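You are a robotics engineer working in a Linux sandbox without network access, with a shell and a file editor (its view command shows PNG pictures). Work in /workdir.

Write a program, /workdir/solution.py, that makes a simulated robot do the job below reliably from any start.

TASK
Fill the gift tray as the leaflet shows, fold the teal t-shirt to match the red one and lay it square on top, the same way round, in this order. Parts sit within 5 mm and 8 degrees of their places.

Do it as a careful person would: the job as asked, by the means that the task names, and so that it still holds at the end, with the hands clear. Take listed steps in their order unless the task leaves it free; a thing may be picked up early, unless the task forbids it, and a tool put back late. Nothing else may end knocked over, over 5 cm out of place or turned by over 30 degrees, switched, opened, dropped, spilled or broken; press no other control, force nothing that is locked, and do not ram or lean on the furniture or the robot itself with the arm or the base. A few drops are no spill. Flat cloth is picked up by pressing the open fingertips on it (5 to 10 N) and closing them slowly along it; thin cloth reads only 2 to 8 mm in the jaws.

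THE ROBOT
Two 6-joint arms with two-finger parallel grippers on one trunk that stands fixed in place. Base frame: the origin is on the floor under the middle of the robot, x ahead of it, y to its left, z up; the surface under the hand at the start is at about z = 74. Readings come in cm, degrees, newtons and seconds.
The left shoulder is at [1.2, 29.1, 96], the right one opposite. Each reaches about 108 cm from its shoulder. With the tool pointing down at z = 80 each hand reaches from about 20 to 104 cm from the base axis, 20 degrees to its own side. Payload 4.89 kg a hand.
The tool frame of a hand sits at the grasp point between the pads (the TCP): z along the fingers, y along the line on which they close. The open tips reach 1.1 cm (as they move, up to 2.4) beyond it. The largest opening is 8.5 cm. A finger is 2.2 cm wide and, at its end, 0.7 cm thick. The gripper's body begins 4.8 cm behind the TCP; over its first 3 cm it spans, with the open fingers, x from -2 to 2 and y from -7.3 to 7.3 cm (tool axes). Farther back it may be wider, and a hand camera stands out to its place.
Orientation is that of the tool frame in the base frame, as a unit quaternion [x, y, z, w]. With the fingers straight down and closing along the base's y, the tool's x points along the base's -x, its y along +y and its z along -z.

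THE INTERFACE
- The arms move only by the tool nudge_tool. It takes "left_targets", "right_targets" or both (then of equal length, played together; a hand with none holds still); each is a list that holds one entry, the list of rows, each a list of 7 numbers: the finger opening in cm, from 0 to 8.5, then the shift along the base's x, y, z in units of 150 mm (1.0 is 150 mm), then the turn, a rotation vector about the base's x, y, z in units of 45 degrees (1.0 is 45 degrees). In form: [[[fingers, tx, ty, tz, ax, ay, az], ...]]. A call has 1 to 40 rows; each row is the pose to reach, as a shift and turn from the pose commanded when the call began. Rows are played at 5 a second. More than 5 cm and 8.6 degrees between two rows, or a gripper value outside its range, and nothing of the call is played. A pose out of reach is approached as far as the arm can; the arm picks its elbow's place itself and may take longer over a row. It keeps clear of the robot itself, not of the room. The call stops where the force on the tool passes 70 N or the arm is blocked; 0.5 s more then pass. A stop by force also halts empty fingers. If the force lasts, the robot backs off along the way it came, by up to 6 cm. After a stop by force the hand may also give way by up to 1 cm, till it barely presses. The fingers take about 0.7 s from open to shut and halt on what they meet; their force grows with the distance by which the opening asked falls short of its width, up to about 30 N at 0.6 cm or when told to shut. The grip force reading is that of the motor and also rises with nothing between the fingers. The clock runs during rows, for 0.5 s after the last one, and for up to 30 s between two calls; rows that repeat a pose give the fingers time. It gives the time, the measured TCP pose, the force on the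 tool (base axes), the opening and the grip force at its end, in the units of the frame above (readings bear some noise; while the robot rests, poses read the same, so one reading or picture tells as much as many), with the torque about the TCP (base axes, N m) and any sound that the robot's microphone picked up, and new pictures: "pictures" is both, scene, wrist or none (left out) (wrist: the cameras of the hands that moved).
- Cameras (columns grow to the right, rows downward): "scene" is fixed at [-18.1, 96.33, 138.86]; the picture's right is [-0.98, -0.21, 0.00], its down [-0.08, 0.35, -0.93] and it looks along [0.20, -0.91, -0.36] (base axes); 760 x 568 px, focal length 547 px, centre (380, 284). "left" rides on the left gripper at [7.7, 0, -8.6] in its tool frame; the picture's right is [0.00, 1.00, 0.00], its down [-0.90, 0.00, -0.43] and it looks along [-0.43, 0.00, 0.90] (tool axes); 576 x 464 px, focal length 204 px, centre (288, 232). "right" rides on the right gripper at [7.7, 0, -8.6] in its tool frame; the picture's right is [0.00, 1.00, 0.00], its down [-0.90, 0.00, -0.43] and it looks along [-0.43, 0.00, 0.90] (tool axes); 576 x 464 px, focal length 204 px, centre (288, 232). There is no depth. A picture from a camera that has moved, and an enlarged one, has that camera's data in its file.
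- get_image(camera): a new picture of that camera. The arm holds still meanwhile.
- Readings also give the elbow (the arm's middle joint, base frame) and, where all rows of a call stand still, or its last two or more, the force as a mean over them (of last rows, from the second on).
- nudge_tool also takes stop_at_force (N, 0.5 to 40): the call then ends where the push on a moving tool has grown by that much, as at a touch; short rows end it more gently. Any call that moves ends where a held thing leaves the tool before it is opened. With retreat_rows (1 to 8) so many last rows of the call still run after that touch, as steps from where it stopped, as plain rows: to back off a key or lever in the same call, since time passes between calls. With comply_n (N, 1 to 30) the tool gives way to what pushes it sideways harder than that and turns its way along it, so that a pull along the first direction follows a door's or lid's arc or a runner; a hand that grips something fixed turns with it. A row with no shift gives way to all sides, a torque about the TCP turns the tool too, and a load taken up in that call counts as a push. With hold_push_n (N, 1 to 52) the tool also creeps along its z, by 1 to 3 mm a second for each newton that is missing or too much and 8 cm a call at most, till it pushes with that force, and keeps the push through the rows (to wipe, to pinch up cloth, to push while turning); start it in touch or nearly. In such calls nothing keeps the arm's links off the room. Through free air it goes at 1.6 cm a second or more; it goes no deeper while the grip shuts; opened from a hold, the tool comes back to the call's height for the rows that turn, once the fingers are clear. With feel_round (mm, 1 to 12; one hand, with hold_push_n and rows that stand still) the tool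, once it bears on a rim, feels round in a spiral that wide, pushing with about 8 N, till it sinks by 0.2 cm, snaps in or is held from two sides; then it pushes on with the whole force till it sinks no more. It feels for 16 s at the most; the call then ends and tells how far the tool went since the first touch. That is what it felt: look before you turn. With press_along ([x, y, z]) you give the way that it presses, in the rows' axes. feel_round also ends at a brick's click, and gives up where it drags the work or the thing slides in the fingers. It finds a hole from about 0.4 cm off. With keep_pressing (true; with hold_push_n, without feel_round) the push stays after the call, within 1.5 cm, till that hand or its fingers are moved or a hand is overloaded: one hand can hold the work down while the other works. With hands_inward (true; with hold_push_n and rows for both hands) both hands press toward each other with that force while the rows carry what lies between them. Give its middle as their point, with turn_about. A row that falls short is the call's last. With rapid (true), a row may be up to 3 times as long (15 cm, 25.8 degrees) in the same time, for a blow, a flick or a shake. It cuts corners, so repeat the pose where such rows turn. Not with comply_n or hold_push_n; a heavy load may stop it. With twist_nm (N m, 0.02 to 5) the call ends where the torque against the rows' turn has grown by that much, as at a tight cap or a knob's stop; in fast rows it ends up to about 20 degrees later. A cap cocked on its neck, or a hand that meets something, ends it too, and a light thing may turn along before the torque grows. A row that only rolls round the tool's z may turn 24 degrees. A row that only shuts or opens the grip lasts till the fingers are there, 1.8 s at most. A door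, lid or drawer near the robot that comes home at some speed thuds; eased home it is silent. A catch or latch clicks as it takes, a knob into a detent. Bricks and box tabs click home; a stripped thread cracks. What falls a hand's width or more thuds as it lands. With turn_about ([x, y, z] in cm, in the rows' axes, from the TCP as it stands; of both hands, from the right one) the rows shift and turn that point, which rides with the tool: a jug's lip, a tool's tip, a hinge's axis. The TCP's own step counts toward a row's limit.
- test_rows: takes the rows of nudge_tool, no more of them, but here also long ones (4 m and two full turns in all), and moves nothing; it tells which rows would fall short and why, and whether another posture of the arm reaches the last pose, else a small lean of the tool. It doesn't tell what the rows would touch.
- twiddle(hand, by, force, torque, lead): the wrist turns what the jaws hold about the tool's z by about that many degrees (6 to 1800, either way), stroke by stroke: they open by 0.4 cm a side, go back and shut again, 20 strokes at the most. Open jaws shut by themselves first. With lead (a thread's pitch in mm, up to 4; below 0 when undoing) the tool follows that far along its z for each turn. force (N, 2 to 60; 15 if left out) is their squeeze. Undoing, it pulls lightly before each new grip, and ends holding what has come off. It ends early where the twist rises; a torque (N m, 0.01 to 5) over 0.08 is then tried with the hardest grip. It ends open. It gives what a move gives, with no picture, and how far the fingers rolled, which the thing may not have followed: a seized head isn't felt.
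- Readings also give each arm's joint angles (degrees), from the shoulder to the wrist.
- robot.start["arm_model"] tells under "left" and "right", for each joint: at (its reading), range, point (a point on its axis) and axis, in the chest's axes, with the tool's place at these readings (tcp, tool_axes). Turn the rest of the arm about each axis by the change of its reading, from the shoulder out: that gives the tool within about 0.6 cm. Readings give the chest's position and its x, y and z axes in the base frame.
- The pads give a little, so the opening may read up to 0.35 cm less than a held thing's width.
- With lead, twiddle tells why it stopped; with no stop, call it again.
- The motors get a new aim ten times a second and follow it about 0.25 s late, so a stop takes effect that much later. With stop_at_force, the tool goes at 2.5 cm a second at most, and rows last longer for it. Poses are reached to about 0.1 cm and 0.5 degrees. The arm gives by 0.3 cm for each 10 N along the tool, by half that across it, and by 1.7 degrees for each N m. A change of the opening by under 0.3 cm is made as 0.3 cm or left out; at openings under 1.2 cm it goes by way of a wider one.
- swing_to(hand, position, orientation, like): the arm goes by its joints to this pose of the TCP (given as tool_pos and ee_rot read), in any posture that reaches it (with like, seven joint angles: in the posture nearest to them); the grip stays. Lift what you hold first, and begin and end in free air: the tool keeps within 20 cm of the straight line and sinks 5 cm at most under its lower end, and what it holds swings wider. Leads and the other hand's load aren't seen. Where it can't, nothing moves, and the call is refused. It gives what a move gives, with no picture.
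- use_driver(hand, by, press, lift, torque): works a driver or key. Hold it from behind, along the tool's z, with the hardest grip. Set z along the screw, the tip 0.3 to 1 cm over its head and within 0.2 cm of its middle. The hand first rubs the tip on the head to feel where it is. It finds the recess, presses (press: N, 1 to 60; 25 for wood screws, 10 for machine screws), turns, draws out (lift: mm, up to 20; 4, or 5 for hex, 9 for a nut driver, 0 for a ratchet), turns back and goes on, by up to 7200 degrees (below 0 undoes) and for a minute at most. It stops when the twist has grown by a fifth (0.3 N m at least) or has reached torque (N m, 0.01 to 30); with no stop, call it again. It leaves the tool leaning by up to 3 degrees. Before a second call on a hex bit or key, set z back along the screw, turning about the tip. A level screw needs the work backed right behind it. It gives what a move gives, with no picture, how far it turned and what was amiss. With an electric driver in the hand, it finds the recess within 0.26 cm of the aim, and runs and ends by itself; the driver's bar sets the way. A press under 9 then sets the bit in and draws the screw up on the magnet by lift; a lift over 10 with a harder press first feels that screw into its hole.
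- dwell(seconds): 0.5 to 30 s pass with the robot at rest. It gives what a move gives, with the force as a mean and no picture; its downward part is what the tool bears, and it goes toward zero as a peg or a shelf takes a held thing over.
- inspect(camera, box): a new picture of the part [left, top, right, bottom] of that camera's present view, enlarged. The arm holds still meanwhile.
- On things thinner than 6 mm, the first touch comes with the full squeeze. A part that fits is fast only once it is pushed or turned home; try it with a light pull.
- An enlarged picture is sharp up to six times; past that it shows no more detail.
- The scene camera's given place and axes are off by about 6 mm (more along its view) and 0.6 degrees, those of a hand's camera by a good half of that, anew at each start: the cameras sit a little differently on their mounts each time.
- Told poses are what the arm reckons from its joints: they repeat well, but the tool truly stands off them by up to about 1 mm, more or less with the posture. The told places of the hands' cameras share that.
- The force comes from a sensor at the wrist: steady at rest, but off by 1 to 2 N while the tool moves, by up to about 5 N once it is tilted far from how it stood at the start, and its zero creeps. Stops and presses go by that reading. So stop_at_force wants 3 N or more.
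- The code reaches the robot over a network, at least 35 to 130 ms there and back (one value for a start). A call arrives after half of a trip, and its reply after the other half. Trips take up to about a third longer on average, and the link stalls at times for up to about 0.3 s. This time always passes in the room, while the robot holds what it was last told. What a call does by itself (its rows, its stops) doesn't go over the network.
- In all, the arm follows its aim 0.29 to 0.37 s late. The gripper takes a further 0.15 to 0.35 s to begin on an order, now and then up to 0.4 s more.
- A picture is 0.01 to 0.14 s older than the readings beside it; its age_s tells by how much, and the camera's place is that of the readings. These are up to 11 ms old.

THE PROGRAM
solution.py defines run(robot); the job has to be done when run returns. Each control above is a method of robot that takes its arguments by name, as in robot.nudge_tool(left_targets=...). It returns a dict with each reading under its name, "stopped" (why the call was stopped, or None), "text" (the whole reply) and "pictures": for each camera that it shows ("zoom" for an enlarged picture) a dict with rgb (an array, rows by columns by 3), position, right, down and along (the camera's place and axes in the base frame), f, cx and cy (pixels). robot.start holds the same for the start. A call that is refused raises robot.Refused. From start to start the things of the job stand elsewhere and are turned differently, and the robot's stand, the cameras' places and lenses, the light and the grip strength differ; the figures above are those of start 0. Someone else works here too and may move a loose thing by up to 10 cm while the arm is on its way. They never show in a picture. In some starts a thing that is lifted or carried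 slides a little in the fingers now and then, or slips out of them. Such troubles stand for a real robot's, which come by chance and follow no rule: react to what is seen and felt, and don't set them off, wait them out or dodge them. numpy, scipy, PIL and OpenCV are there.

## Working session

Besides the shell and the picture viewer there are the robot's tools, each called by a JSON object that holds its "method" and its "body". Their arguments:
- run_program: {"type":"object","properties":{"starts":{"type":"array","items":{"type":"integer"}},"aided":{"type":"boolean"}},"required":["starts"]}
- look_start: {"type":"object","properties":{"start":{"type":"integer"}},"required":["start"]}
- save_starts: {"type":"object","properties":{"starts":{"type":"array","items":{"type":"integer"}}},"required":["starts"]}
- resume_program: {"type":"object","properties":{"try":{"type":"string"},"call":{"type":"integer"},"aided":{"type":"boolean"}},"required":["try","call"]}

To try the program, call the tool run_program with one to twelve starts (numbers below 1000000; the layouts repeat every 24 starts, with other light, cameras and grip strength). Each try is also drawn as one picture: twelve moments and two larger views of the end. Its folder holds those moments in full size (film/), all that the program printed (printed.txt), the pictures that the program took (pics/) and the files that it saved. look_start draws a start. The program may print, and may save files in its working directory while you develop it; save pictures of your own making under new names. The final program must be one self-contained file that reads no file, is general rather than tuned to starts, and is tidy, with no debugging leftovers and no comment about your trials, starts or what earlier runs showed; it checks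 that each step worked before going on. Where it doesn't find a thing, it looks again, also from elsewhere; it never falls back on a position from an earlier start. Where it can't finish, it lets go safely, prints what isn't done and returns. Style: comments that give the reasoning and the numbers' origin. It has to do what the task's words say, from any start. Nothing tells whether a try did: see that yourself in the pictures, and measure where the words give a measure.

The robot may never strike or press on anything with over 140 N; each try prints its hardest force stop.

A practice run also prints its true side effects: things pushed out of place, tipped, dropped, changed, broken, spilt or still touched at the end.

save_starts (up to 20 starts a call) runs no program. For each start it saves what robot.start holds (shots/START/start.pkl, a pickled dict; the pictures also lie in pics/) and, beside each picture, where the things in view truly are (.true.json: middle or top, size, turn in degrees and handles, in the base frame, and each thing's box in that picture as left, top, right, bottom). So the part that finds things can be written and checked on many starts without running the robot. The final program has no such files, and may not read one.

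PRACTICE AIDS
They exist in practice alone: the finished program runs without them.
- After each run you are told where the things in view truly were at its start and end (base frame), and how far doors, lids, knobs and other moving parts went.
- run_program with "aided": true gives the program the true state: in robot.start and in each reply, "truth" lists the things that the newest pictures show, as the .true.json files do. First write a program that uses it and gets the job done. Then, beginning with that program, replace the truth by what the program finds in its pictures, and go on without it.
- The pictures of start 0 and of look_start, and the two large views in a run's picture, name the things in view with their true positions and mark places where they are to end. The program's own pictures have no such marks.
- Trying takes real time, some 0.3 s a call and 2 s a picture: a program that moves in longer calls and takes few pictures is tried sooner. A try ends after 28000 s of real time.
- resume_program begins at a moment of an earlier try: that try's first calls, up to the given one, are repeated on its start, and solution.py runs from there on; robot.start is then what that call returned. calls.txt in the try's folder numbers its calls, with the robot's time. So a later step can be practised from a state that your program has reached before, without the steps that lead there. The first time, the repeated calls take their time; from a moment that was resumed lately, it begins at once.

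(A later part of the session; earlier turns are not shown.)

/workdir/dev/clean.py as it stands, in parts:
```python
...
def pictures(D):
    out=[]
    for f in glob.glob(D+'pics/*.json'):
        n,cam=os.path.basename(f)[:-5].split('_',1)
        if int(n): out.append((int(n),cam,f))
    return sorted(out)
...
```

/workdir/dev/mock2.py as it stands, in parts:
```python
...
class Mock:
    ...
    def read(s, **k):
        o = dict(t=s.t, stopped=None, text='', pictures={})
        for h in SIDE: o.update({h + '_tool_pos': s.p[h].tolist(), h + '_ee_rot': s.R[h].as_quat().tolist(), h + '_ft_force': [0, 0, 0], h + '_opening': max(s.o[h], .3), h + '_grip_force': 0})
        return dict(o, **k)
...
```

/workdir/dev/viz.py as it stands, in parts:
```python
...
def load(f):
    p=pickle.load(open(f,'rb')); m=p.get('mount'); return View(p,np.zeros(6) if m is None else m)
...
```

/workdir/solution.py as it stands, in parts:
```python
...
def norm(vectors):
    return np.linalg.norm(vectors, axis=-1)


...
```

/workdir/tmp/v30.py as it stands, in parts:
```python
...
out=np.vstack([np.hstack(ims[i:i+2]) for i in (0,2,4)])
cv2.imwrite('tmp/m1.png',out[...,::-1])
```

{"method": "run_program", "body": {"starts": [124,125,126,127,128,129,130,131,132,133,134,135]}}

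```text
start 124: the program ran to its end; ended at 491 s after 311 calls; force stops 0; side effects: none; picture: runs/033_start124/film.png
truly, at the start (base frame, cm): gift bracelet middle [68.5, -37.9, 74.9], turned -41.0 degrees; coiled leather strap middle [85.2, -37.1, 75.1], turned 3.0 degrees; gift bracelet middle [70.7, -18.3, 74.9], turned 51.0 degrees; coin purse middle [72.8, -28.2, 74.9], turned -158.0 degrees; coin purse middle [73.7, -2.8, 74.9], turned -17.0 degrees; teal t-shirt middle [92.9, -22.1, 77.0], its own corners (two of the hem, then the upper outer ends) [[89.3, -21.5, 74.1], [89.3, -15.7, 74.2], [88.0, -19.7, 76.3], [96.3, -21.6, 74.1]], the middle of its top edge [95.2, -15.3, 74.3], 21% lying open; card gift tray middle [83.5, -58.0, 76.2], turned -90.0 degrees
truly, at the end (base frame, cm): gift bracelet middle [72.3, -48.8, 78.5], turned -43.0 degrees; coiled leather strap middle [72.1, -57.4, 78.7], turned -91.0 degrees; gift bracelet middle [71.8, -65.9, 78.5], turned 50.0 degrees; coin purse middle [66.8, -52.8, 78.5], turned -92.0 degrees; coin purse middle [66.5, -61.9, 78.5], turned -91.0 degrees; teal t-shirt middle [88.1, -58.0, 77.8], its own corners (two of the hem, then the upper outer ends) [[96.6, -56.2, 77.0], [96.0, -63.4, 77.6], [89.6, -57.6, 76.9], [92.1, -57.0, 78.5]], the middle of its top edge [99.8, -59.3, 76.6], 29% lying open; card gift tray middle [83.2, -57.8, 76.2], turned -91.0 degrees; folded red t-shirt middle [88.6, -57.8, 75.4], turned -92.0 degrees

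start 125: the program ran to its end; ended at 581 s after 366 calls; force stops 0; side effects: none; picture: runs/033_start125/film.png
truly, at the start (base frame, cm): gift bracelet middle [77.7, -19.6, 74.9], turned -133.0 degrees; coiled leather strap middle [74.3, -30.7, 75.1], turned -94.0 degrees; gift bracelet middle [69.3, -11.1, 74.9], turned -177.0 degrees; coin purse middle [82.0, -8.3, 74.9], turned 85.0 degrees; coin purse middle [83.7, 6.0, 74.9], turned -141.0 degrees; teal t-shirt middle [100.8, -17.3, 77.0], its own corners (two of the hem, then the upper outer ends) [[97.3, -16.3, 74.1], [98.0, -10.4, 74.2], [96.3, -14.2, 76.3], [104.2, -17.1, 74.1]], the middle of its top edge [103.9, -10.8, 74.3], 21% lying open; card gift tray middle [88.5, -53.0, 76.2], turned -90.0 degrees
truly, at the end (base frame, cm): gift bracelet middle [77.2, -43.9, 78.5], turned -154.0 degrees; coiled leather strap middle [77.1, -52.5, 78.7], turned -91.0 degrees; gift bracelet middle [76.9, -61.2, 78.5], turned 163.0 degrees; coin purse middle [71.6, -48.0, 78.5], turned -90.0 degrees; coin purse middle [71.5, -57.1, 78.5], turned -90.0 degrees; teal t-shirt middle [92.3, -53.0, 77.9], its own corners (two of the hem, then the upper outer ends) [[99.2, -53.2, 77.0], [100.2, -57.9, 77.5], [92.6, -54.0, 77.0], [97.3, -46.9, 79.2]], the middle of its top edge [104.3, -53.5, 76.6], 27% lying open; card gift tray middle [88.2, -52.8, 76.2], turned -91.0 degrees; folded red t-shirt middle [93.7, -52.8, 75.4], turned -91.0 degrees

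start 126: the program ran to its end; ended at 585 s after 392 calls; force stops 0; side effects: none; picture: runs/033_start126/film.png
truly, at the start (base frame, cm): gift bracelet middle [72.8, -30.0, 74.9], turned -19.0 degrees; coiled leather strap middle [83.8, -32.7, 75.1], turned 80.0 degrees; gift bracelet middle [76.8, -8.3, 74.9], turned 91.0 degrees; coin purse middle [71.2, -21.3, 74.9], turned 78.0 degrees; coin purse middle [78.9, 6.4, 74.9], turned 154.0 degrees; teal t-shirt middle [94.6, -11.1, 77.0], its own corners (two of the hem, then the upper outer ends) [[91.6, -8.9, 74.1], [94.3, -3.7, 74.2], [91.4, -6.6, 76.3], [97.8, -12.1, 74.1]], the middle of its top edge [99.7, -6.1, 74.3], 21% lying open
truly, at the end (base frame, cm): gift bracelet middle [77.0, -43.6, 78.5], turned -29.0 degrees; coiled leather strap middle [77.1, -52.1, 78.7], turned -91.0 degrees; gift bracelet middle [76.9, -60.8, 78.5], turned 71.0 degrees; coin purse middle [71.6, -47.6, 78.5], turned -91.0 degrees; coin purse middle [71.6, -56.8, 78.5], turned -90.0 degrees; teal t-shirt middle [92.8, -52.5, 77.7], its own corners (two of the hem, then the upper outer ends) [[101.6, -51.3, 76.9], [101.2, -58.2, 77.3], [95.6, -53.2, 77.5], [98.0, -45.9, 78.8]], the middle of its top edge [104.5, -52.5, 76.6], 29% lying open; card gift tray middle [88.2, -52.5, 76.2], turned -91.0 degrees; folded red t-shirt middle [93.6, -52.5, 75.4], turned -91.0 degrees

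start 127: the program ran to its end; ended at 467 s after 288 calls; force stops 0; side effects: none; picture: runs/033_start127/film.png
truly, at the start (base frame, cm): gift bracelet middle [92.1, -37.4, 74.9], turned 128.0 degrees; coiled leather strap middle [80.6, -38.9, 75.1], turned -102.0 degrees; gift bracelet middle [77.7, -1.4, 74.9], turned 54.0 degrees; coin purse middle [69.5, -20.4, 74.9], turned -95.0 degrees; coin purse middle [78.0, -28.0, 74.9], turned -67.0 degrees; teal t-shirt middle [97.8, -23.3, 77.0], its own corners (two of the hem, then the upper outer ends) [[94.3, -22.5, 74.1], [94.7, -16.6, 74.2], [93.2, -20.5, 76.3], [101.2, -23.1, 74.1]], the middle of its top edge [100.7, -16.7, 74.3], 21% lying open; card gift tray middle [88.5, -58.0, 76.2], turned -90.0 degrees
truly, at the end (base frame, cm): gift bracelet middle [77.3, -49.0, 78.5], turned 117.0 degrees; coiled leather strap middle [77.2, -57.7, 78.7], turned -91.0 degrees; gift bracelet middle [77.0, -66.2, 78.5], turned 34.0 degrees; coin purse middle [71.8, -52.9, 78.5], turned -91.0 degrees; coin purse middle [71.7, -62.1, 78.5], turned -91.0 degrees; teal t-shirt middle [92.9, -57.8, 77.8], its own corners (two of the hem, then the upper outer ends) [[102.0, -54.8, 76.6], [100.3, -61.3, 77.5], [94.0, -57.8, 78.3], [99.0, -51.4, 78.7]], the middle of its top edge [105.2, -59.5, 76.6], 29% lying open; card gift tray middle [88.4, -57.8, 76.2], turned -91.0 degrees

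start 128: the program ran to its end; ended at 588 s after 360 calls; force stops 0; side effects: none; picture: runs/033_start128/film.png
truly, at the start (base frame, cm): gift bracelet middle [73.6, -34.6, 74.9], turned -70.0 degrees; coiled leather strap middle [85.0, -30.1, 75.1], turned 106.0 degrees; gift bracelet middle [71.4, -22.3, 74.9], turned -95.0 degrees; coin purse middle [81.2, -21.4, 74.9], turned -76.0 degrees; coin purse middle [75.8, -6.6, 74.9], turned 45.0 degrees; teal t-shirt middle [97.8, -14.4, 77.0], its own corners (two of the hem, then the upper outer ends) [[94.1, -14.3, 74.1], [93.3, -8.5, 74.2], [92.6, -12.6, 76.3], [101.0, -13.4, 74.1]], the middle of its top edge [99.2, -7.4, 74.3], 21% lying open
truly, at the end (base frame, cm): gift bracelet middle [77.3, -43.9, 78.5], turned -131.0 degrees; coiled leather strap middle [77.0, -52.5, 78.7], turned -90.0 degrees; gift bracelet middle [76.8, -61.1, 78.5], turned -106.0 degrees; coin purse middle [71.8, -47.7, 78.5], turned -91.0 degrees; coin purse middle [71.5, -57.0, 78.5], turned -90.0 degrees; teal t-shirt middle [92.6, -53.1, 77.7], its own corners (two of the hem, then the upper outer ends) [[101.6, -49.5, 76.8], [100.3, -58.0, 77.3], [95.7, -60.5, 78.2], [97.8, -49.4, 78.6]], the middle of its top edge [104.5, -54.3, 76.6], 30% lying open; card gift tray middle [88.2, -52.7, 76.2], turned -91.0 degrees; folded red t-shirt middle [93.7, -52.7, 75.4], turned -91.0 degrees

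start 129: the program ran to its end; ended at 481 s after 303 calls; force stops 0; side effects: none; picture: runs/033_start129/film.png
truly, at the start (base frame, cm): gift bracelet middle [70.7, -19.4, 74.9], turned -133.0 degrees; coiled leather strap middle [65.7, -33.0, 75.1], turned -120.0 degrees; gift bracelet middle [75.2, -3.7, 74.9], turned -166.0 degrees; coin purse middle [74.2, -38.8, 74.9], turned -38.0 degrees; coin purse middle [90.3, -38.9, 74.9], turned -128.0 degrees; teal t-shirt middle [90.4, -22.4, 77.0], its own corners (two of the hem, then the upper outer ends) [[86.8, -21.4, 74.1], [87.5, -15.6, 74.2], [85.8, -19.4, 76.3], [93.8, -22.2, 74.1]], the middle of its top edge [93.4, -15.8, 74.3], 21% lying open; card gift tray middle [83.5, -58.0, 76.2], turned -90.0 degrees
truly, at the end (base frame, cm): gift bracelet middle [72.4, -49.0, 78.5], turned -154.0 degrees; coiled leather strap middle [72.2, -57.7, 78.7], turned -90.0 degrees; gift bracelet middle [72.1, -66.3, 78.5], turned -177.0 degrees; coin purse middle [66.9, -53.0, 78.5], turned -91.0 degrees; coin purse middle [66.8, -62.3, 78.5], turned -91.0 degrees; teal t-shirt middle [87.8, -57.5, 77.7], its own corners (two of the hem, then the upper outer ends) [[96.6, -55.5, 77.2], [96.2, -62.4, 77.5], [89.7, -57.8, 77.6], [92.8, -51.6, 78.5]], the middle of its top edge [99.5, -57.8, 76.6], 29% lying open; card gift tray middle [83.4, -57.9, 76.2], turned -91.0 degrees; folded red t-shirt middle [88.9, -57.8, 75.4], turned -91.0 degrees

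start 130: the program ran to its end; ended at 448 s after 295 calls; force stops 0; side effects: none; picture: runs/033_start130/film.png
truly, at the start (base frame, cm): gift bracelet middle [80.0, -28.3, 74.9], turned 35.0 degrees; coiled leather strap middle [90.3, -33.1, 75.1], turned 169.0 degrees; gift bracelet middle [82.0, -0.7, 74.9], turned -106.0 degrees; coin purse middle [71.9, -17.1, 74.9], turned 114.0 degrees; coin purse middle [71.0, -9.1, 74.9], turned 24.0 degrees; teal t-shirt middle [96.0, -15.6, 77.0], its own corners (two of the hem, then the upper outer ends) [[92.4, -14.9, 74.1], [92.6, -9.1, 74.2], [91.2, -13.0, 76.3], [99.4, -15.1, 74.1]], the middle of its top edge [98.5, -8.8, 74.3], 21% lying open; card gift tray middle [88.5, -53.0, 76.2], turned -90.0 degrees; folded red t-shirt middle [93.9, -52.9, 75.4], turned -90.0 degrees
truly, at the end (base frame, cm): gift bracelet middle [77.2, -43.8, 78.5], turned 22.0 degrees; coiled leather strap middle [76.9, -52.5, 78.7], turned -91.0 degrees; gift bracelet middle [76.6, -61.0, 78.5], turned -128.0 degrees; coin purse middle [71.7, -47.7, 78.5], turned -92.0 degrees; coin purse middle [71.4, -56.8, 78.5], turned -92.0 degrees; teal t-shirt middle [92.9, -53.0, 77.8], its own corners (two of the hem, then the upper outer ends) [[100.1, -49.9, 77.0], [100.2, -54.1, 77.3], [96.6, -50.1, 77.0], [97.9, -50.6, 78.9]], the middle of its top edge [105.2, -54.5, 76.7], 28% lying open; card gift tray middle [88.1, -52.8, 76.2], turned -92.0 degrees; folded red t-shirt middle [93.5, -52.9, 75.4], turned -92.0 degrees

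start 131: the program ran to its end; ended at 831 s after 492 calls; force stops 0; side effects: none; picture: runs/033_start131/film.png
truly, at the start (base frame, cm): gift bracelet middle [69.6, -39.3, 74.9], turned -120.0 degrees; coiled leather strap middle [84.1, -38.3, 75.1], turned 81.0 degrees; gift bracelet middle [69.7, -21.1, 74.9], turned 31.0 degrees; coin purse middle [72.2, -30.8, 74.9], turned -33.0 degrees; coin purse middle [72.4, -12.5, 74.9], turned -104.0 degrees; teal t-shirt middle [93.8, -19.5, 77.0], its own corners (two of the hem, then the upper outer ends) [[90.1, -19.2, 74.1], [89.6, -13.3, 74.2], [88.7, -17.4, 76.3], [97.1, -18.7, 74.1]], the middle of its top edge [95.5, -12.5, 74.3], 21% lying open; card gift tray middle [83.5, -58.0, 76.2], turned -90.0 degrees
truly, at the end (base frame, cm): gift bracelet middle [72.1, -48.5, 78.5], turned -171.0 degrees; coiled leather strap middle [71.6, -57.0, 78.7], turned -92.0 degrees; gift bracelet middle [71.3, -65.7, 78.5], turned 29.0 degrees; coin purse middle [66.4, -52.2, 78.5], turned -93.0 degrees; coin purse middle [66.0, -61.4, 78.5], turned -93.0 degrees; teal t-shirt middle [87.2, -57.6, 77.8], its own corners (two of the hem, then the upper outer ends) [[96.1, -56.4, 78.1], [96.0, -62.0, 77.3], [90.6, -56.7, 76.9], [90.7, -53.0, 79.3]], the middle of its top edge [97.9, -58.0, 76.6], 27% lying open; card gift tray middle [82.7, -57.6, 76.2], turned -92.0 degrees; folded red t-shirt middle [88.2, -57.7, 75.4], turned -93.0 degrees

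start 132: the program ran to its end; ended at 1041 s after 610 calls; force stops 0; side effects: none; picture: runs/033_start132/film.png
truly, at the start (base frame, cm): gift bracelet middle [68.3, -41.3, 74.9], turned -66.0 degrees; coiled leather strap middle [81.7, -42.2, 75.1], turned -167.0 degrees; gift bracelet middle [66.1, -25.2, 74.9], turned -131.0 degrees; coin purse middle [74.3, -28.8, 74.9], turned -99.0 degrees; coin purse middle [73.2, -14.1, 74.9], turned 152.0 degrees; teal t-shirt middle [95.1, -25.4, 77.0], its own corners (two of the hem, then the upper outer ends) [[91.5, -25.1, 74.1], [90.8, -19.3, 74.2], [90.0, -23.4, 76.3], [98.4, -24.5, 74.1]], the middle of its top edge [96.7, -18.3, 74.3], 21% lying open
truly, at the end (base frame, cm): gift bracelet middle [72.1, -53.4, 78.5], turned -68.0 degrees; coiled leather strap middle [72.0, -62.0, 78.7], turned -91.0 degrees; gift bracelet middle [71.7, -70.6, 78.5], turned -133.0 degrees; coin purse middle [66.6, -57.4, 78.5], turned -91.0 degrees; coin purse middle [66.3, -66.5, 78.5], turned -92.0 degrees; teal t-shirt middle [87.5, -62.6, 77.6], its own corners (two of the hem, then the upper outer ends) [[96.6, -58.6, 78.0], [96.4, -66.9, 77.4], [91.0, -60.8, 77.0], [91.9, -63.2, 78.9]], the middle of its top edge [98.9, -64.4, 76.6], 29% lying open; card gift tray middle [83.0, -62.4, 76.2], turned -91.0 degrees

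start 133: the program ran to its end; ended at 716 s after 411 calls; force stops 0; side effects: none; picture: runs/033_start133/film.png
truly, at the start (base frame, cm): gift bracelet middle [68.4, -38.3, 74.9], turned -146.0 degrees; coiled leather strap middle [81.9, -40.3, 75.1], turned 147.0 degrees; gift bracelet middle [66.6, -29.4, 74.9], turned -6.0 degrees; coin purse middle [74.5, -30.0, 74.9], turned 97.0 degrees; coin purse middle [66.3, -15.4, 74.9], turned -39.0 degrees; teal t-shirt middle [93.2, -23.6, 77.0], its own corners (two of the hem, then the upper outer ends) [[89.9, -22.0, 74.1], [91.6, -16.3, 74.2], [89.3, -19.8, 76.3], [96.6, -24.0, 74.1]], the middle of its top edge [97.4, -17.7, 74.3], 21% lying open; card gift tray middle [83.5, -58.0, 76.2], turned -90.0 degrees
truly, at the end (base frame, cm): gift bracelet middle [72.3, -49.0, 78.5], turned -145.0 degrees; coiled leather strap middle [72.2, -57.6, 78.7], turned -90.0 degrees; gift bracelet middle [72.1, -66.2, 78.5], turned -7.0 degrees; coin purse middle [66.8, -53.0, 78.5], turned -91.0 degrees; coin purse middle [66.7, -62.1, 78.5], turned -91.0 degrees; teal t-shirt middle [87.7, -57.1, 77.7], its own corners (two of the hem, then the upper outer ends) [[97.4, -56.7, 77.1], [96.3, -61.6, 77.6], [89.2, -56.9, 77.5], [92.3, -49.6, 78.3]], the middle of its top edge [98.9, -55.8, 76.8], 28% lying open; card gift tray middle [83.3, -57.8, 76.2], turned -91.0 degrees; folded red t-shirt middle [88.8, -57.8, 75.4], turned -91.0 degrees

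start 134: the program ran to its end; ended at 446 s after 288 calls; force stops 0; side effects: none; picture: runs/033_start134/film.png
truly, at the start (base frame, cm): gift bracelet middle [83.0, -35.9, 74.9], turned 5.0 degrees; coiled leather strap middle [74.7, -35.3, 75.1], turned 145.0 degrees; gift bracelet middle [69.1, -20.0, 74.9], turned 168.0 degrees; coin purse middle [76.8, -11.8, 74.9], turned 107.0 degrees; coin purse middle [69.1, -3.1, 74.9], turned 138.0 degrees; teal t-shirt middle [91.6, -22.4, 77.0], its own corners (two of the hem, then the upper outer ends) [[88.1, -21.4, 74.1], [88.8, -15.5, 74.2], [87.1, -19.3, 76.3], [95.0, -22.2, 74.1]], the middle of its top edge [94.7, -15.9, 74.3], 21% lying open; card gift tray middle [83.5, -58.0, 76.2], turned -90.0 degrees
truly, at the end (base frame, cm): gift bracelet middle [72.4, -48.8, 78.5], turned 5.0 degrees; coiled leather strap middle [72.3, -57.5, 78.7], turned -90.0 degrees; gift bracelet middle [72.1, -66.1, 78.5], turned 166.0 degrees; coin purse middle [66.8, -52.9, 78.5], turned -90.0 degrees; coin purse middle [66.7, -62.0, 78.5], turned -90.0 degrees; teal t-shirt middle [88.4, -57.1, 77.7], its own corners (two of the hem, then the upper outer ends) [[95.0, -56.4, 77.2], [95.7, -65.5, 77.3], [89.9, -57.0, 77.9], [95.8, -49.4, 78.1]], the middle of its top edge [100.9, -58.0, 75.8], 31% lying open; card gift tray middle [83.4, -57.7, 76.2], turned -91.0 degrees; folded red t-shirt middle [88.9, -57.6, 75.4], turned -91.0 degrees

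start 135: the program ran to its end; ended at 462 s after 305 calls; force stops 0; side effects: none; picture: runs/033_start135/film.png
truly, at the start (base frame, cm): gift bracelet middle [74.0, -37.7, 74.9], turned 4.0 degrees; coiled leather strap middle [82.2, -36.6, 75.1], turned -61.0 degrees; gift bracelet middle [76.9, -28.6, 74.9], turned -179.0 degrees; coin purse middle [67.6, -29.5, 74.9], turned -100.0 degrees; coin purse middle [72.3, -13.2, 74.9], turned -11.0 degrees; teal t-shirt middle [92.3, -21.9, 77.0], its own corners (two of the hem, then the upper outer ends) [[88.6, -22.0, 74.1], [87.5, -16.3, 74.2], [87.0, -20.4, 76.3], [95.5, -20.8, 74.1]], the middle of its top edge [93.2, -14.8, 74.3], 21% lying open; card gift tray middle [83.5, -58.0, 76.2], turned -90.0 degrees
truly, at the end (base frame, cm): gift bracelet middle [72.1, -48.8, 78.5], turned 4.0 degrees; coiled leather strap middle [72.1, -57.4, 78.7], turned -90.0 degrees; gift bracelet middle [71.9, -66.1, 78.5], turned 179.0 degrees; coin purse middle [66.8, -52.8, 78.5], turned -91.0 degrees; coin purse middle [66.5, -62.0, 78.5], turned -91.0 degrees; teal t-shirt middle [87.8, -57.5, 77.8], its own corners (two of the hem, then the upper outer ends) [[96.1, -52.8, 77.1], [95.6, -58.9, 77.4], [91.4, -54.7, 76.9], [91.9, -57.2, 79.4]], the middle of its top edge [100.0, -57.6, 76.6], 29% lying open; card gift tray middle [83.2, -57.7, 76.2], turned -91.0 degrees; folded red t-shirt middle [88.6, -57.7, 75.4], turned -91.0 degrees
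```

```bash
cd /workdir; cat runs/033_start*/printed.txt; cat dev/piles.py; python3 dev/piles.py 033 4 124 125 126 127 128 129 130 131 132 133 134 135; for s in $(seq 124 135); do echo $s $(grep -ciE 'left the tool|thud' runs/033_start$s/calls.txt); done; head -3 runs/033_start124/calls.txt
```

```text
exec(open('/workdir/dev/clean.py').read())
import builtins
LOG=[]
def print(*a): LOG.append(' '.join(map(str,a)))
np.set_printoptions(precision=2)
S=13; ims=[]; keep=[]
for s in sys.argv[3:]:
    D=f'/workdir/runs/{sys.argv[1]}_start{s}/'
    if os.path.exists(f'/workdir/tmp/line_{s}.pkl'): t,m,_,_=pickle.load(open(f'/workdir/tmp/line_{s}.pkl','rb'))
    else: t,m=calibrated(D)
    P=pictures(D)
    for i,(n,cam,f) in enumerate(P):
        if cam!='right' or i<1 or P[i-1][1]!='zoom': continue
        j=json.load(open(f))
        if abs(j['position'][2]-111.6)>.6 or n<120: continue
        v=View(pic(f),m); z=View(pic(P[i-1][2]),m)
        best=None
        for g in list(guess_tray(v))+[t]:
            try: tr,_,sh=fit_insert([z],seek_insert(z,g),m)
            except Exception as e: continue
            if best is None or sh>best[0]: best=sh,tr
        if best[0]<.35:
            # tray drawn away: guess from the zoom's middle
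            mid=z.ground(np.array(z.rgb.shape[1::-1])/2,INSERT_TOP)
            for turn in range(70,111,10):
                g=np.array([*(mid-turned(INSERT_MIDDLE,turn)),turn]); tr,_,sh=fit_insert([z],seek_insert(z,g),m)
                if sh>best[0]: best=sh,tr
        sh,tr=best
        try: c=Cloth([v],PILE_TOP+2)
        except Setback: continue
        frame,size=c.box(tr[2]); corners=np.array([(1,1),(1,-1),(-1,1),(-1,-1)])/2
        off=local(placed(corners*size,frame),tr)-PILE_MIDDLE-corners*PILE_SIZE
        sides=[abs(c.edge(frame,1,sign,np.arange(2-size[0]/2,size[0]/2-2.4))) for sign in (1,-1)]
        step=max(abs(x[2:]-x[:-2]).max() for x in sides); col=c.collar(placed((size[0]/2,0),frame),frame[2]+180)
        why=('size '*int(abs(size-PILE_SIZE).max()>2.2)+'off '*int(abs(off).max()>2)+'step '*int(step>1.25)+'area '*int(c.area<.89*size.prod())+'collar '*int(abs(col[1])>1.7)+'print '*int(c.print.sum()*CELL**2<40))
        home=abs(wrap(tr[2]-t[2]))<10 and norm(tr[:2]-t[:2])<3
        builtins.print(s,n,'home' if home else 'away',f'sh{sh:.2f}',size,f'off {abs(off).max():.2f} step {step:.2f} area {c.area/size.prod():.3f} col',col,f'pr {c.print.sum()*CELL**2:.0f}',why)
        G=np.stack(np.meshgrid(np.arange(15,-14,-1/S),np.arange(13,-13,-1/S),indexing='ij'),-1)
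        im=v.sample(v.rgb,at_height(placed(G+PILE_MIDDLE,tr),PILE_TOP+2))[...,::-1].copy(); im=np.clip(im*(150/np.percentile(im[100:280,60:280,1],50)),0,255).astype(np.uint8)
        px=lambda p:(int((13-p[1])*S),int((15-p[0])*S))
        cv2.rectangle(im,px(PILE_SIZE/2),px(-PILE_SIZE/2),(0,0,255),1); cv2.line(im,px((15,0)),px((-14,0)),(255,255,255),1)
        cv2.putText(im,f'{s}@{n} '+('home ' if home else '')+why,(3,16),0,.6,(255,255,255),2); keep.append((s,n,home,why,im,tr,dict(v.picture,mount=m)))
pickle.dump(keep,open(f'/workdir/tmp/piles_{sys.argv[1]}.pkl','wb'))
sheet([k[4] for k in keep if k[2]],int(sys.argv[2]),'/workdir/tmp/m2.png')
sheet([k[4] for k in keep if not k[2] and k[3]] or [keep[0][4]],int(sys.argv[2]),'/workdir/tmp/m3.png')
124 315 away sh0.63 [22.29 19.65] off 1.51 step 0.49 area 0.933 col [-0.25 -0.4 ] pr 57 
124 333 home sh0.73 [22.04 19.11] off 1.06 step 0.35 area 0.955 col [-0.3   0.26] pr 58 
125 373 away sh0.65 [22.7  17.58] off 0.98 step 0.44 area 0.946 col [-0.24 -0.1 ] pr 56 
125 391 home sh0.73 [22.46 17.56] off 1.01 step 0.50 area 0.934 col [-0.13  0.07] pr 58 
126 400 away sh0.63 [22.5 19.3] off 0.94 step 0.31 area 0.952 col [-0.38 -0.57] pr 57 
126 418 home sh0.68 [21.93 19.14] off 1.08 step 0.27 area 0.956 col [-0.66 -0.4 ] pr 58 
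127 291 away sh0.69 [22.54 19.33] off 0.89 step 0.65 area 0.930 col [-0.4 -0.1] pr 55 
127 309 home sh0.71 [22.   19.08] off 1.34 step 0.53 area 0.935 col [-0.25  0.34] pr 55 
128 367 away sh0.71 [23.19 20.59] off 1.40 step 0.90 area 0.888 col [0.14 0.47] pr 55 area 
128 385 home sh0.71 [22.93 19.91] off 0.86 step 1.00 area 0.910 col [0.13 1.13] pr 58 
129 306 away sh0.61 [22.66 19.47] off 1.17 step 0.52 area 0.919 col [-0.09  0.34] pr 55 
129 324 home sh0.68 [22.51 19.5 ] off 1.21 step 0.43 area 0.912 col [-0.04  0.51] pr 55 
130 297 away sh0.69 [23.31 19.61] off 1.43 step 0.56 area 0.917 col [-0.19 -0.16] pr 57 
130 315 home sh0.69 [22.93 19.2 ] off 1.02 step 0.60 area 0.916 col [ 0.18 -0.11] pr 58 
131 333 away sh0.61 [23.44 20.32] off 1.78 step 1.59 area 0.864 col [ 0.02 -0.21] pr 58 step area 
131 506 away sh0.58 [22.13 19.49] off 0.87 step 0.43 area 0.906 col [ 0.31 -1.07] pr 59 
131 524 home sh0.66 [21.85 19.26] off 1.27 step 0.36 area 0.916 col [ 0.18 -0.94] pr 59 
132 432 away sh0.58 [22.33 20.73] off 1.80 step 1.48 area 0.887 col [-0.37  0.03] pr 56 step area 
132 629 away sh0.60 [22.15 20.4 ] off 1.73 step 1.00 area 0.914 col [-0.53  0.2 ] pr 56 
132 646 home sh0.68 [22.12 19.78] off 1.93 step 0.65 area 0.921 col [-0.5   0.24] pr 58 
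133 421 away sh0.68 [21.96 19.26] off 1.42 step 0.59 area 0.920 col [-0.18 -1.16] pr 54 
133 438 home sh0.68 [21.79 19.28] off 1.71 step 0.35 area 0.919 col [-0.12 -0.98] pr 54 
134 289 away sh0.71 [23.33 20.91] off 1.57 step 0.60 area 0.915 col [-0.24  0.44] pr 56 
134 307 home sh0.69 [22.97 20.21] off 1.49 step 0.54 area 0.933 col [-0.24  0.6 ] pr 56 
135 307 away sh0.65 [23.02 19.31] off 0.32 step 0.64 area 0.916 col [-0.33 -0.09] pr 56 
135 325 home sh0.66 [22.76 19.11] off 0.94 step 0.59 area 0.923 col [-0.51  0.28] pr 58 
124 0
125 0
126 0
127 0
128 0
129 0
130 0
131 0
132 0
133 0
134 0
135 0
1 2.5 s nudge_tool
2 5.2 s nudge_tool
3 5.2 s get_image
```

```bash
cd /workdir; cat dev/parts_end.py; python3 dev/parts_end.py 033
```

```text
exec(open('/workdir/dev/clean.py').read())
import builtins
def print(*a): pass
np.set_printoptions(precision=2)
K=pickle.load(open(f'/workdir/tmp/piles_{sys.argv[1]}.pkl','rb')); ims=[]
for s,n,home,why,im,tr,p in K:
    if not home: continue
    D=f'/workdir/runs/{sys.argv[1]}_start{s}/'; Z=[View(pic(f),p['mount']) for k,c,f in pictures(D) if c=='zoom' and k>n][:5]; o=[]
    for part,v in zip(PARTS,Z):
        h=part.home(tr); f=fit_part(v,part,h[:2],POCKET_FLOOR)
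        o.append('none' if f is None else f'{norm(f[:2]-h[:2])*10:.1f}mm'+('' if part.turn is None else f'/{wrap(f[2]-h[2]):.1f}'))
    builtins.print(s,len(Z),o)
124 5 ['2.7mm', '0.8mm/0.7', '1.1mm', '1.4mm/-0.4', '0.7mm/-0.3']
125 5 ['1.2mm', '0.6mm/1.0', '0.6mm', '1.4mm/-0.6', '1.0mm/-0.0']
126 5 ['1.9mm', '2.1mm/1.2', '0.8mm', '1.2mm/0.1', '0.9mm/-0.3']
127 5 ['1.4mm', '0.7mm/0.6', '1.6mm', '0.8mm/-0.6', '1.3mm/-0.2']
128 5 ['1.1mm', '0.9mm/0.8', '0.2mm', '1.4mm/-0.3', '1.1mm/-0.0']
129 5 ['0.7mm', '0.7mm/1.3', '0.2mm', '0.1mm/-1.2', '0.4mm/-0.7']
130 5 ['1.3mm', '1.2mm/0.9', '0.9mm', '1.2mm/-0.8', '0.4mm/0.1']
131 5 ['1.5mm', '1.1mm/1.4', '0.6mm', '2.2mm/-0.3', '1.5mm/-0.3']
132 5 ['1.9mm', '1.7mm/1.3', '1.0mm', '2.0mm/-0.0', '0.6mm/-0.2']
133 5 ['1.3mm', '1.1mm/0.8', '0.8mm', '1.4mm/-0.9', '0.7mm/-0.2']
134 5 ['0.9mm', '0.7mm/1.1', '0.2mm', '2.1mm/-0.9', '0.7mm/0.4']
135 5 ['1.2mm', '1.0mm/1.2', '0.8mm', '1.5mm/-0.8', '0.9mm/0.0']
```

View /workdir/tmp/m2.png

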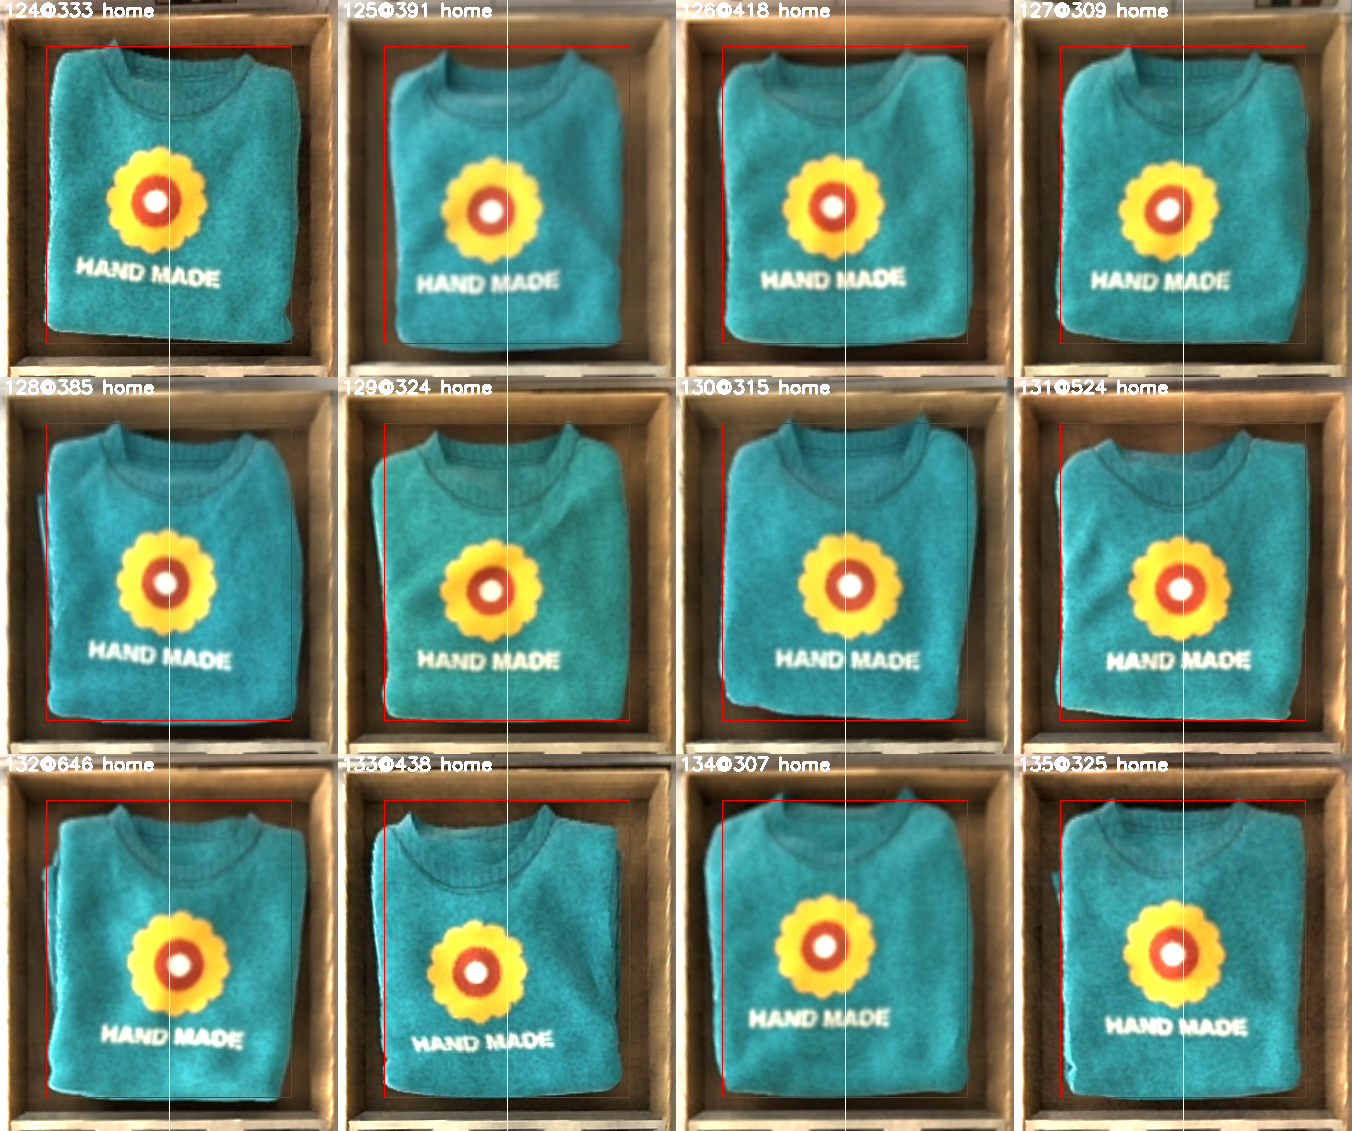

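View /workdir/runs/033_start134/film.png

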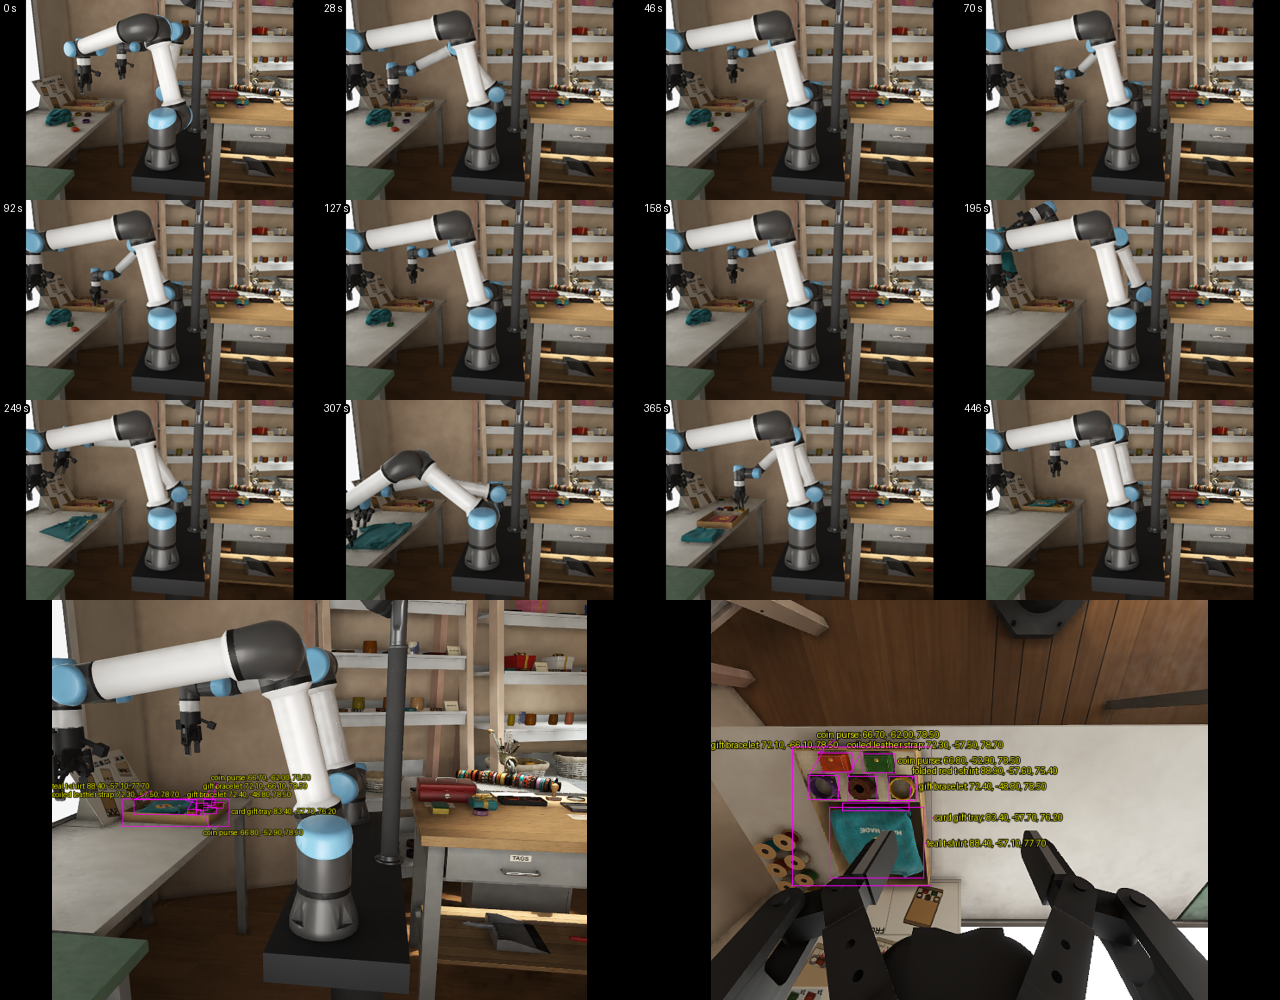

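```bash
cd /workdir; cmp solution.py tmp/final_033.py && echo same; grep -niE "run 0|start [0-9]|trial|debug|DEV|truth|pickle" solution.py; cat > tmp/v34.py <<'EOF'
exec(open('/workdir/dev/clean.py').read())
import builtins
P=builtins.print; rows=[]
for s in range(124,136):
    D=f'/workdir/runs/033_start{s}/'; Q=pictures(D); out=[]; ims=[]
    for n,c,f in Q:
        j=json.load(open(f)); p=np.array(j['position'])
        if c=='right' and abs(p[2]-116.7)<1.2 and abs(p[1]+3)<1: break
        if c=='right' and norm(p-(74.3,-22,116.6))<1: out.append(n); ims.append(f)
    P(s,'surveys at calls',out,'fill ends',n,'left pics',[k for k,c,f in Q if c=='left' and k<n])
    if len(ims)>1:
        r=[cv2.putText(cv2.imread(f[:-4]+'png')[60:330,60:480].copy(),f'{s}@{k}',(3,16),0,.6,(255,255,255),2) for f,k in zip(ims,out)][:4]
        rows.append(np.hstack(r+[np.zeros_like(r[0])]*(4-len(r))))
if rows: cv2.imwrite('tmp/m1.png',np.vstack(rows))
EOF
python3 tmp/v34.py
```

```text
same
418:            trial = np.concatenate([values, state[free:]])
419:            gaps = [((local(View(view.picture, trial[3:]).ground(pixels, INSERT_TOP), trial[:3])
421:            return np.concatenate(gaps + [trial[3:] / 0.4])    # mounts are off by about 0.4 cm and degrees
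124 surveys at calls [23] fill ends 150 left pics []
125 surveys at calls [23, 108] fill ends 166 left pics [94]
126 surveys at calls [23] fill ends 221 left pics []
127 surveys at calls [24] fill ends 149 left pics []
128 surveys at calls [23] fill ends 148 left pics []
129 surveys at calls [23] fill ends 148 left pics []
130 surveys at calls [23] fill ends 177 left pics []
131 surveys at calls [23] fill ends 153 left pics []
132 surveys at calls [23] fill ends 176 left pics []
133 surveys at calls [23] fill ends 147 left pics []
134 surveys at calls [23] fill ends 148 left pics []
135 surveys at calls [23, 122] fill ends 159 left pics []
```

View /workdir/tmp/m1.png

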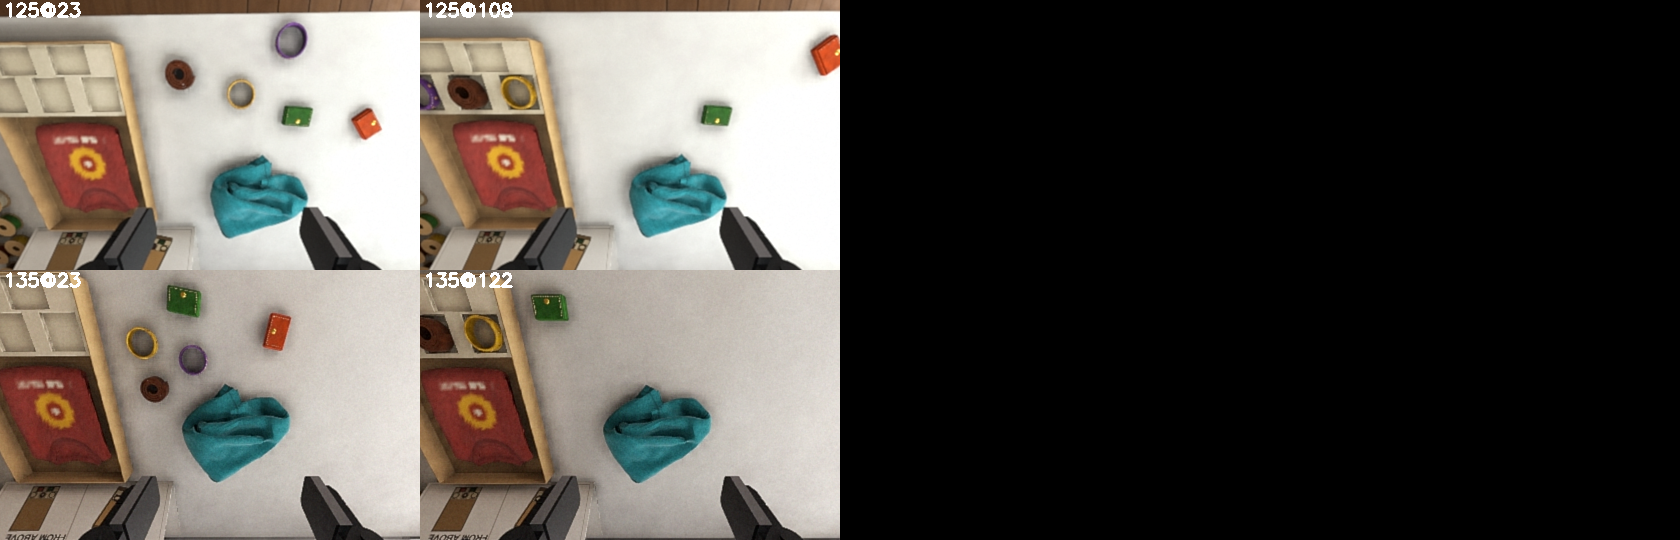

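```bash
cd /workdir; cat > tmp/v35.py <<'EOF'
exec(open('/workdir/dev/clean.py').read())
import builtins
P=builtins.print
for s,end in ((124,140),(126,211),(130,167),(132,166),(135,149)):
    D=f'/workdir/runs/033_start{s}/'; o=[]
    for n,c,f in pictures(D):
        p=np.array(json.load(open(f))['position'])
        if 23<n<end and c=='right' and p[2]<100: o.append(f'{n}:({p[0]:.0f},{p[1]:.0f},{p[2]:.0f})')
    P(s,*o)
D='/workdir/runs/033_start135/'
ims=[cv2.putText(cv2.resize(cv2.imread(f[:-4]+'png'),(384,310)),f'135@{n}',(3,16),0,.6,(255,255,255),2) for n,c,f in pictures(D) if 108<=n<=122 and c=='right']
cv2.imwrite('tmp/m1.png',np.hstack(ims))
EOF
python3 tmp/v35.py; sed -n 110,122p runs/033_start135/calls.txt
```

```text
124 27:(71,-18,96) 30:(63,-18,89) 35:(65,-67,93) 45:(72,-67,99) 49:(85,-37,96) 52:(80,-42,89) 58:(67,-52,93) 68:(72,-58,99) 71:(68,-38,96) 74:(61,-38,89) 79:(65,-49,93) 89:(72,-49,99) 92:(74,-3,96) 96:(71,-10,89) 101:(59,-62,93) 110:(67,-63,99) 113:(73,-28,96) 117:(70,-21,89) 122:(59,-53,93) 133:(67,-53,99) 136:(72,-67,99)
126 27:(77,-8,96) 30:(70,-11,89) 35:(70,-61,93) 45:(78,-61,99) 49:(84,-32,96) 52:(83,-40,89) 58:(77,-45,93) 68:(78,-53,99) 71:(73,-30,96) 74:(65,-31,89) 79:(70,-44,93) 94:(77,-44,99) 98:(70,-44,92) 103:(70,-44,93) 112:(77,-44,99) 115:(74,4,96) 119:(82,14,89) 124:(64,-57,93) 140:(72,-57,99) 143:(64,-57,92) 148:(64,-57,93) 157:(72,-57,99) 160:(71,-21,96) 164:(79,-23,89) 169:(64,-48,93) 189:(72,-48,99) 192:(64,-48,92) 196:(64,-48,93) 205:(72,-48,99) 208:(78,-61,99)
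130 27:(77,-3,96) 30:(75,-3,89) 36:(70,-62,93) 45:(77,-62,99) 49:(86,-34,96) 52:(86,-27,89) 58:(72,-59,93) 68:(77,-53,99) 71:(80,-28,96) 75:(72,-30,89) 80:(70,-44,93) 89:(77,-44,99) 93:(71,-9,96) 96:(74,-16,89) 102:(64,-58,92) 111:(72,-58,99) 114:(72,-17,96) 118:(75,-24,89) 123:(72,-41,93) 144:(72,-48,99) 147:(64,-48,92) 151:(64,-48,93) 160:(72,-48,99) 164:(77,-62,99)
132 27:(66,-25,96) 30:(58,-25,89) 35:(65,-72,93) 45:(72,-72,99) 49:(82,-42,96) 52:(75,-38,89) 57:(66,-68,93) 67:(72,-63,99) 70:(68,-41,96) 74:(61,-41,89) 79:(65,-54,93) 88:(72,-54,99) 92:(73,-14,96) 95:(77,-7,89) 101:(59,-68,93) 122:(67,-67,99) 125:(59,-67,92) 130:(59,-68,93) 139:(67,-68,99) 143:(74,-29,96) 146:(67,-28,89) 151:(59,-58,93) 160:(67,-58,99) 163:(72,-72,99)
135 27:(77,-29,96) 30:(69,-29,89) 35:(65,-67,93) 45:(72,-67,99) 48:(82,-37,96) 52:(75,-35,89) 57:(66,-53,93) 66:(72,-58,99) 70:(74,-38,96) 73:(66,-38,89) 78:(65,-49,93) 88:(72,-49,99) 91:(72,-13,96) 95:(71,-21,89) 100:(59,-63,93) 109:(67,-63,99) 112:(68,-29,96) 116:(60,-28,89) 125:(68,-39,96) 128:(61,-39,89) 133:(59,-53,93) 142:(67,-53,99) 146:(72,-67,99)
110 136.6 s nudge_tool
111 138.7 s nudge_tool
112 141.0 s nudge_tool
113 141.1 s get_image
114 142.4 s nudge_tool
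115 144.7 s nudge_tool
116 146.4 s nudge_tool
117 148.7 s nudge_tool
118 148.7 s get_image
119 149.0 s inspect
120 151.1 s nudge_tool
121 151.2 s get_image
122 151.3 s inspect
```

View /workdir/tmp/m1.png

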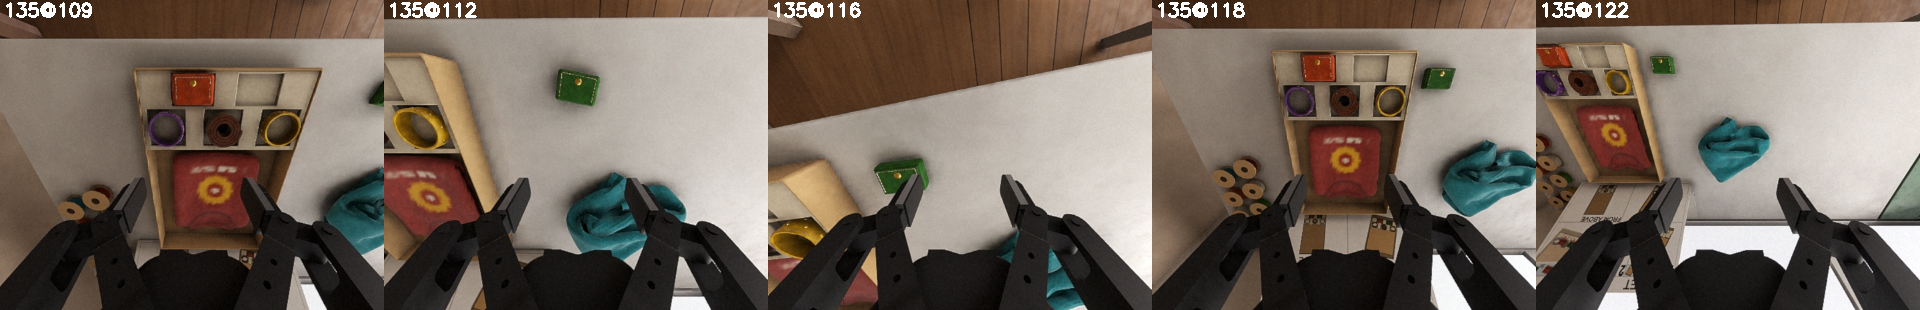

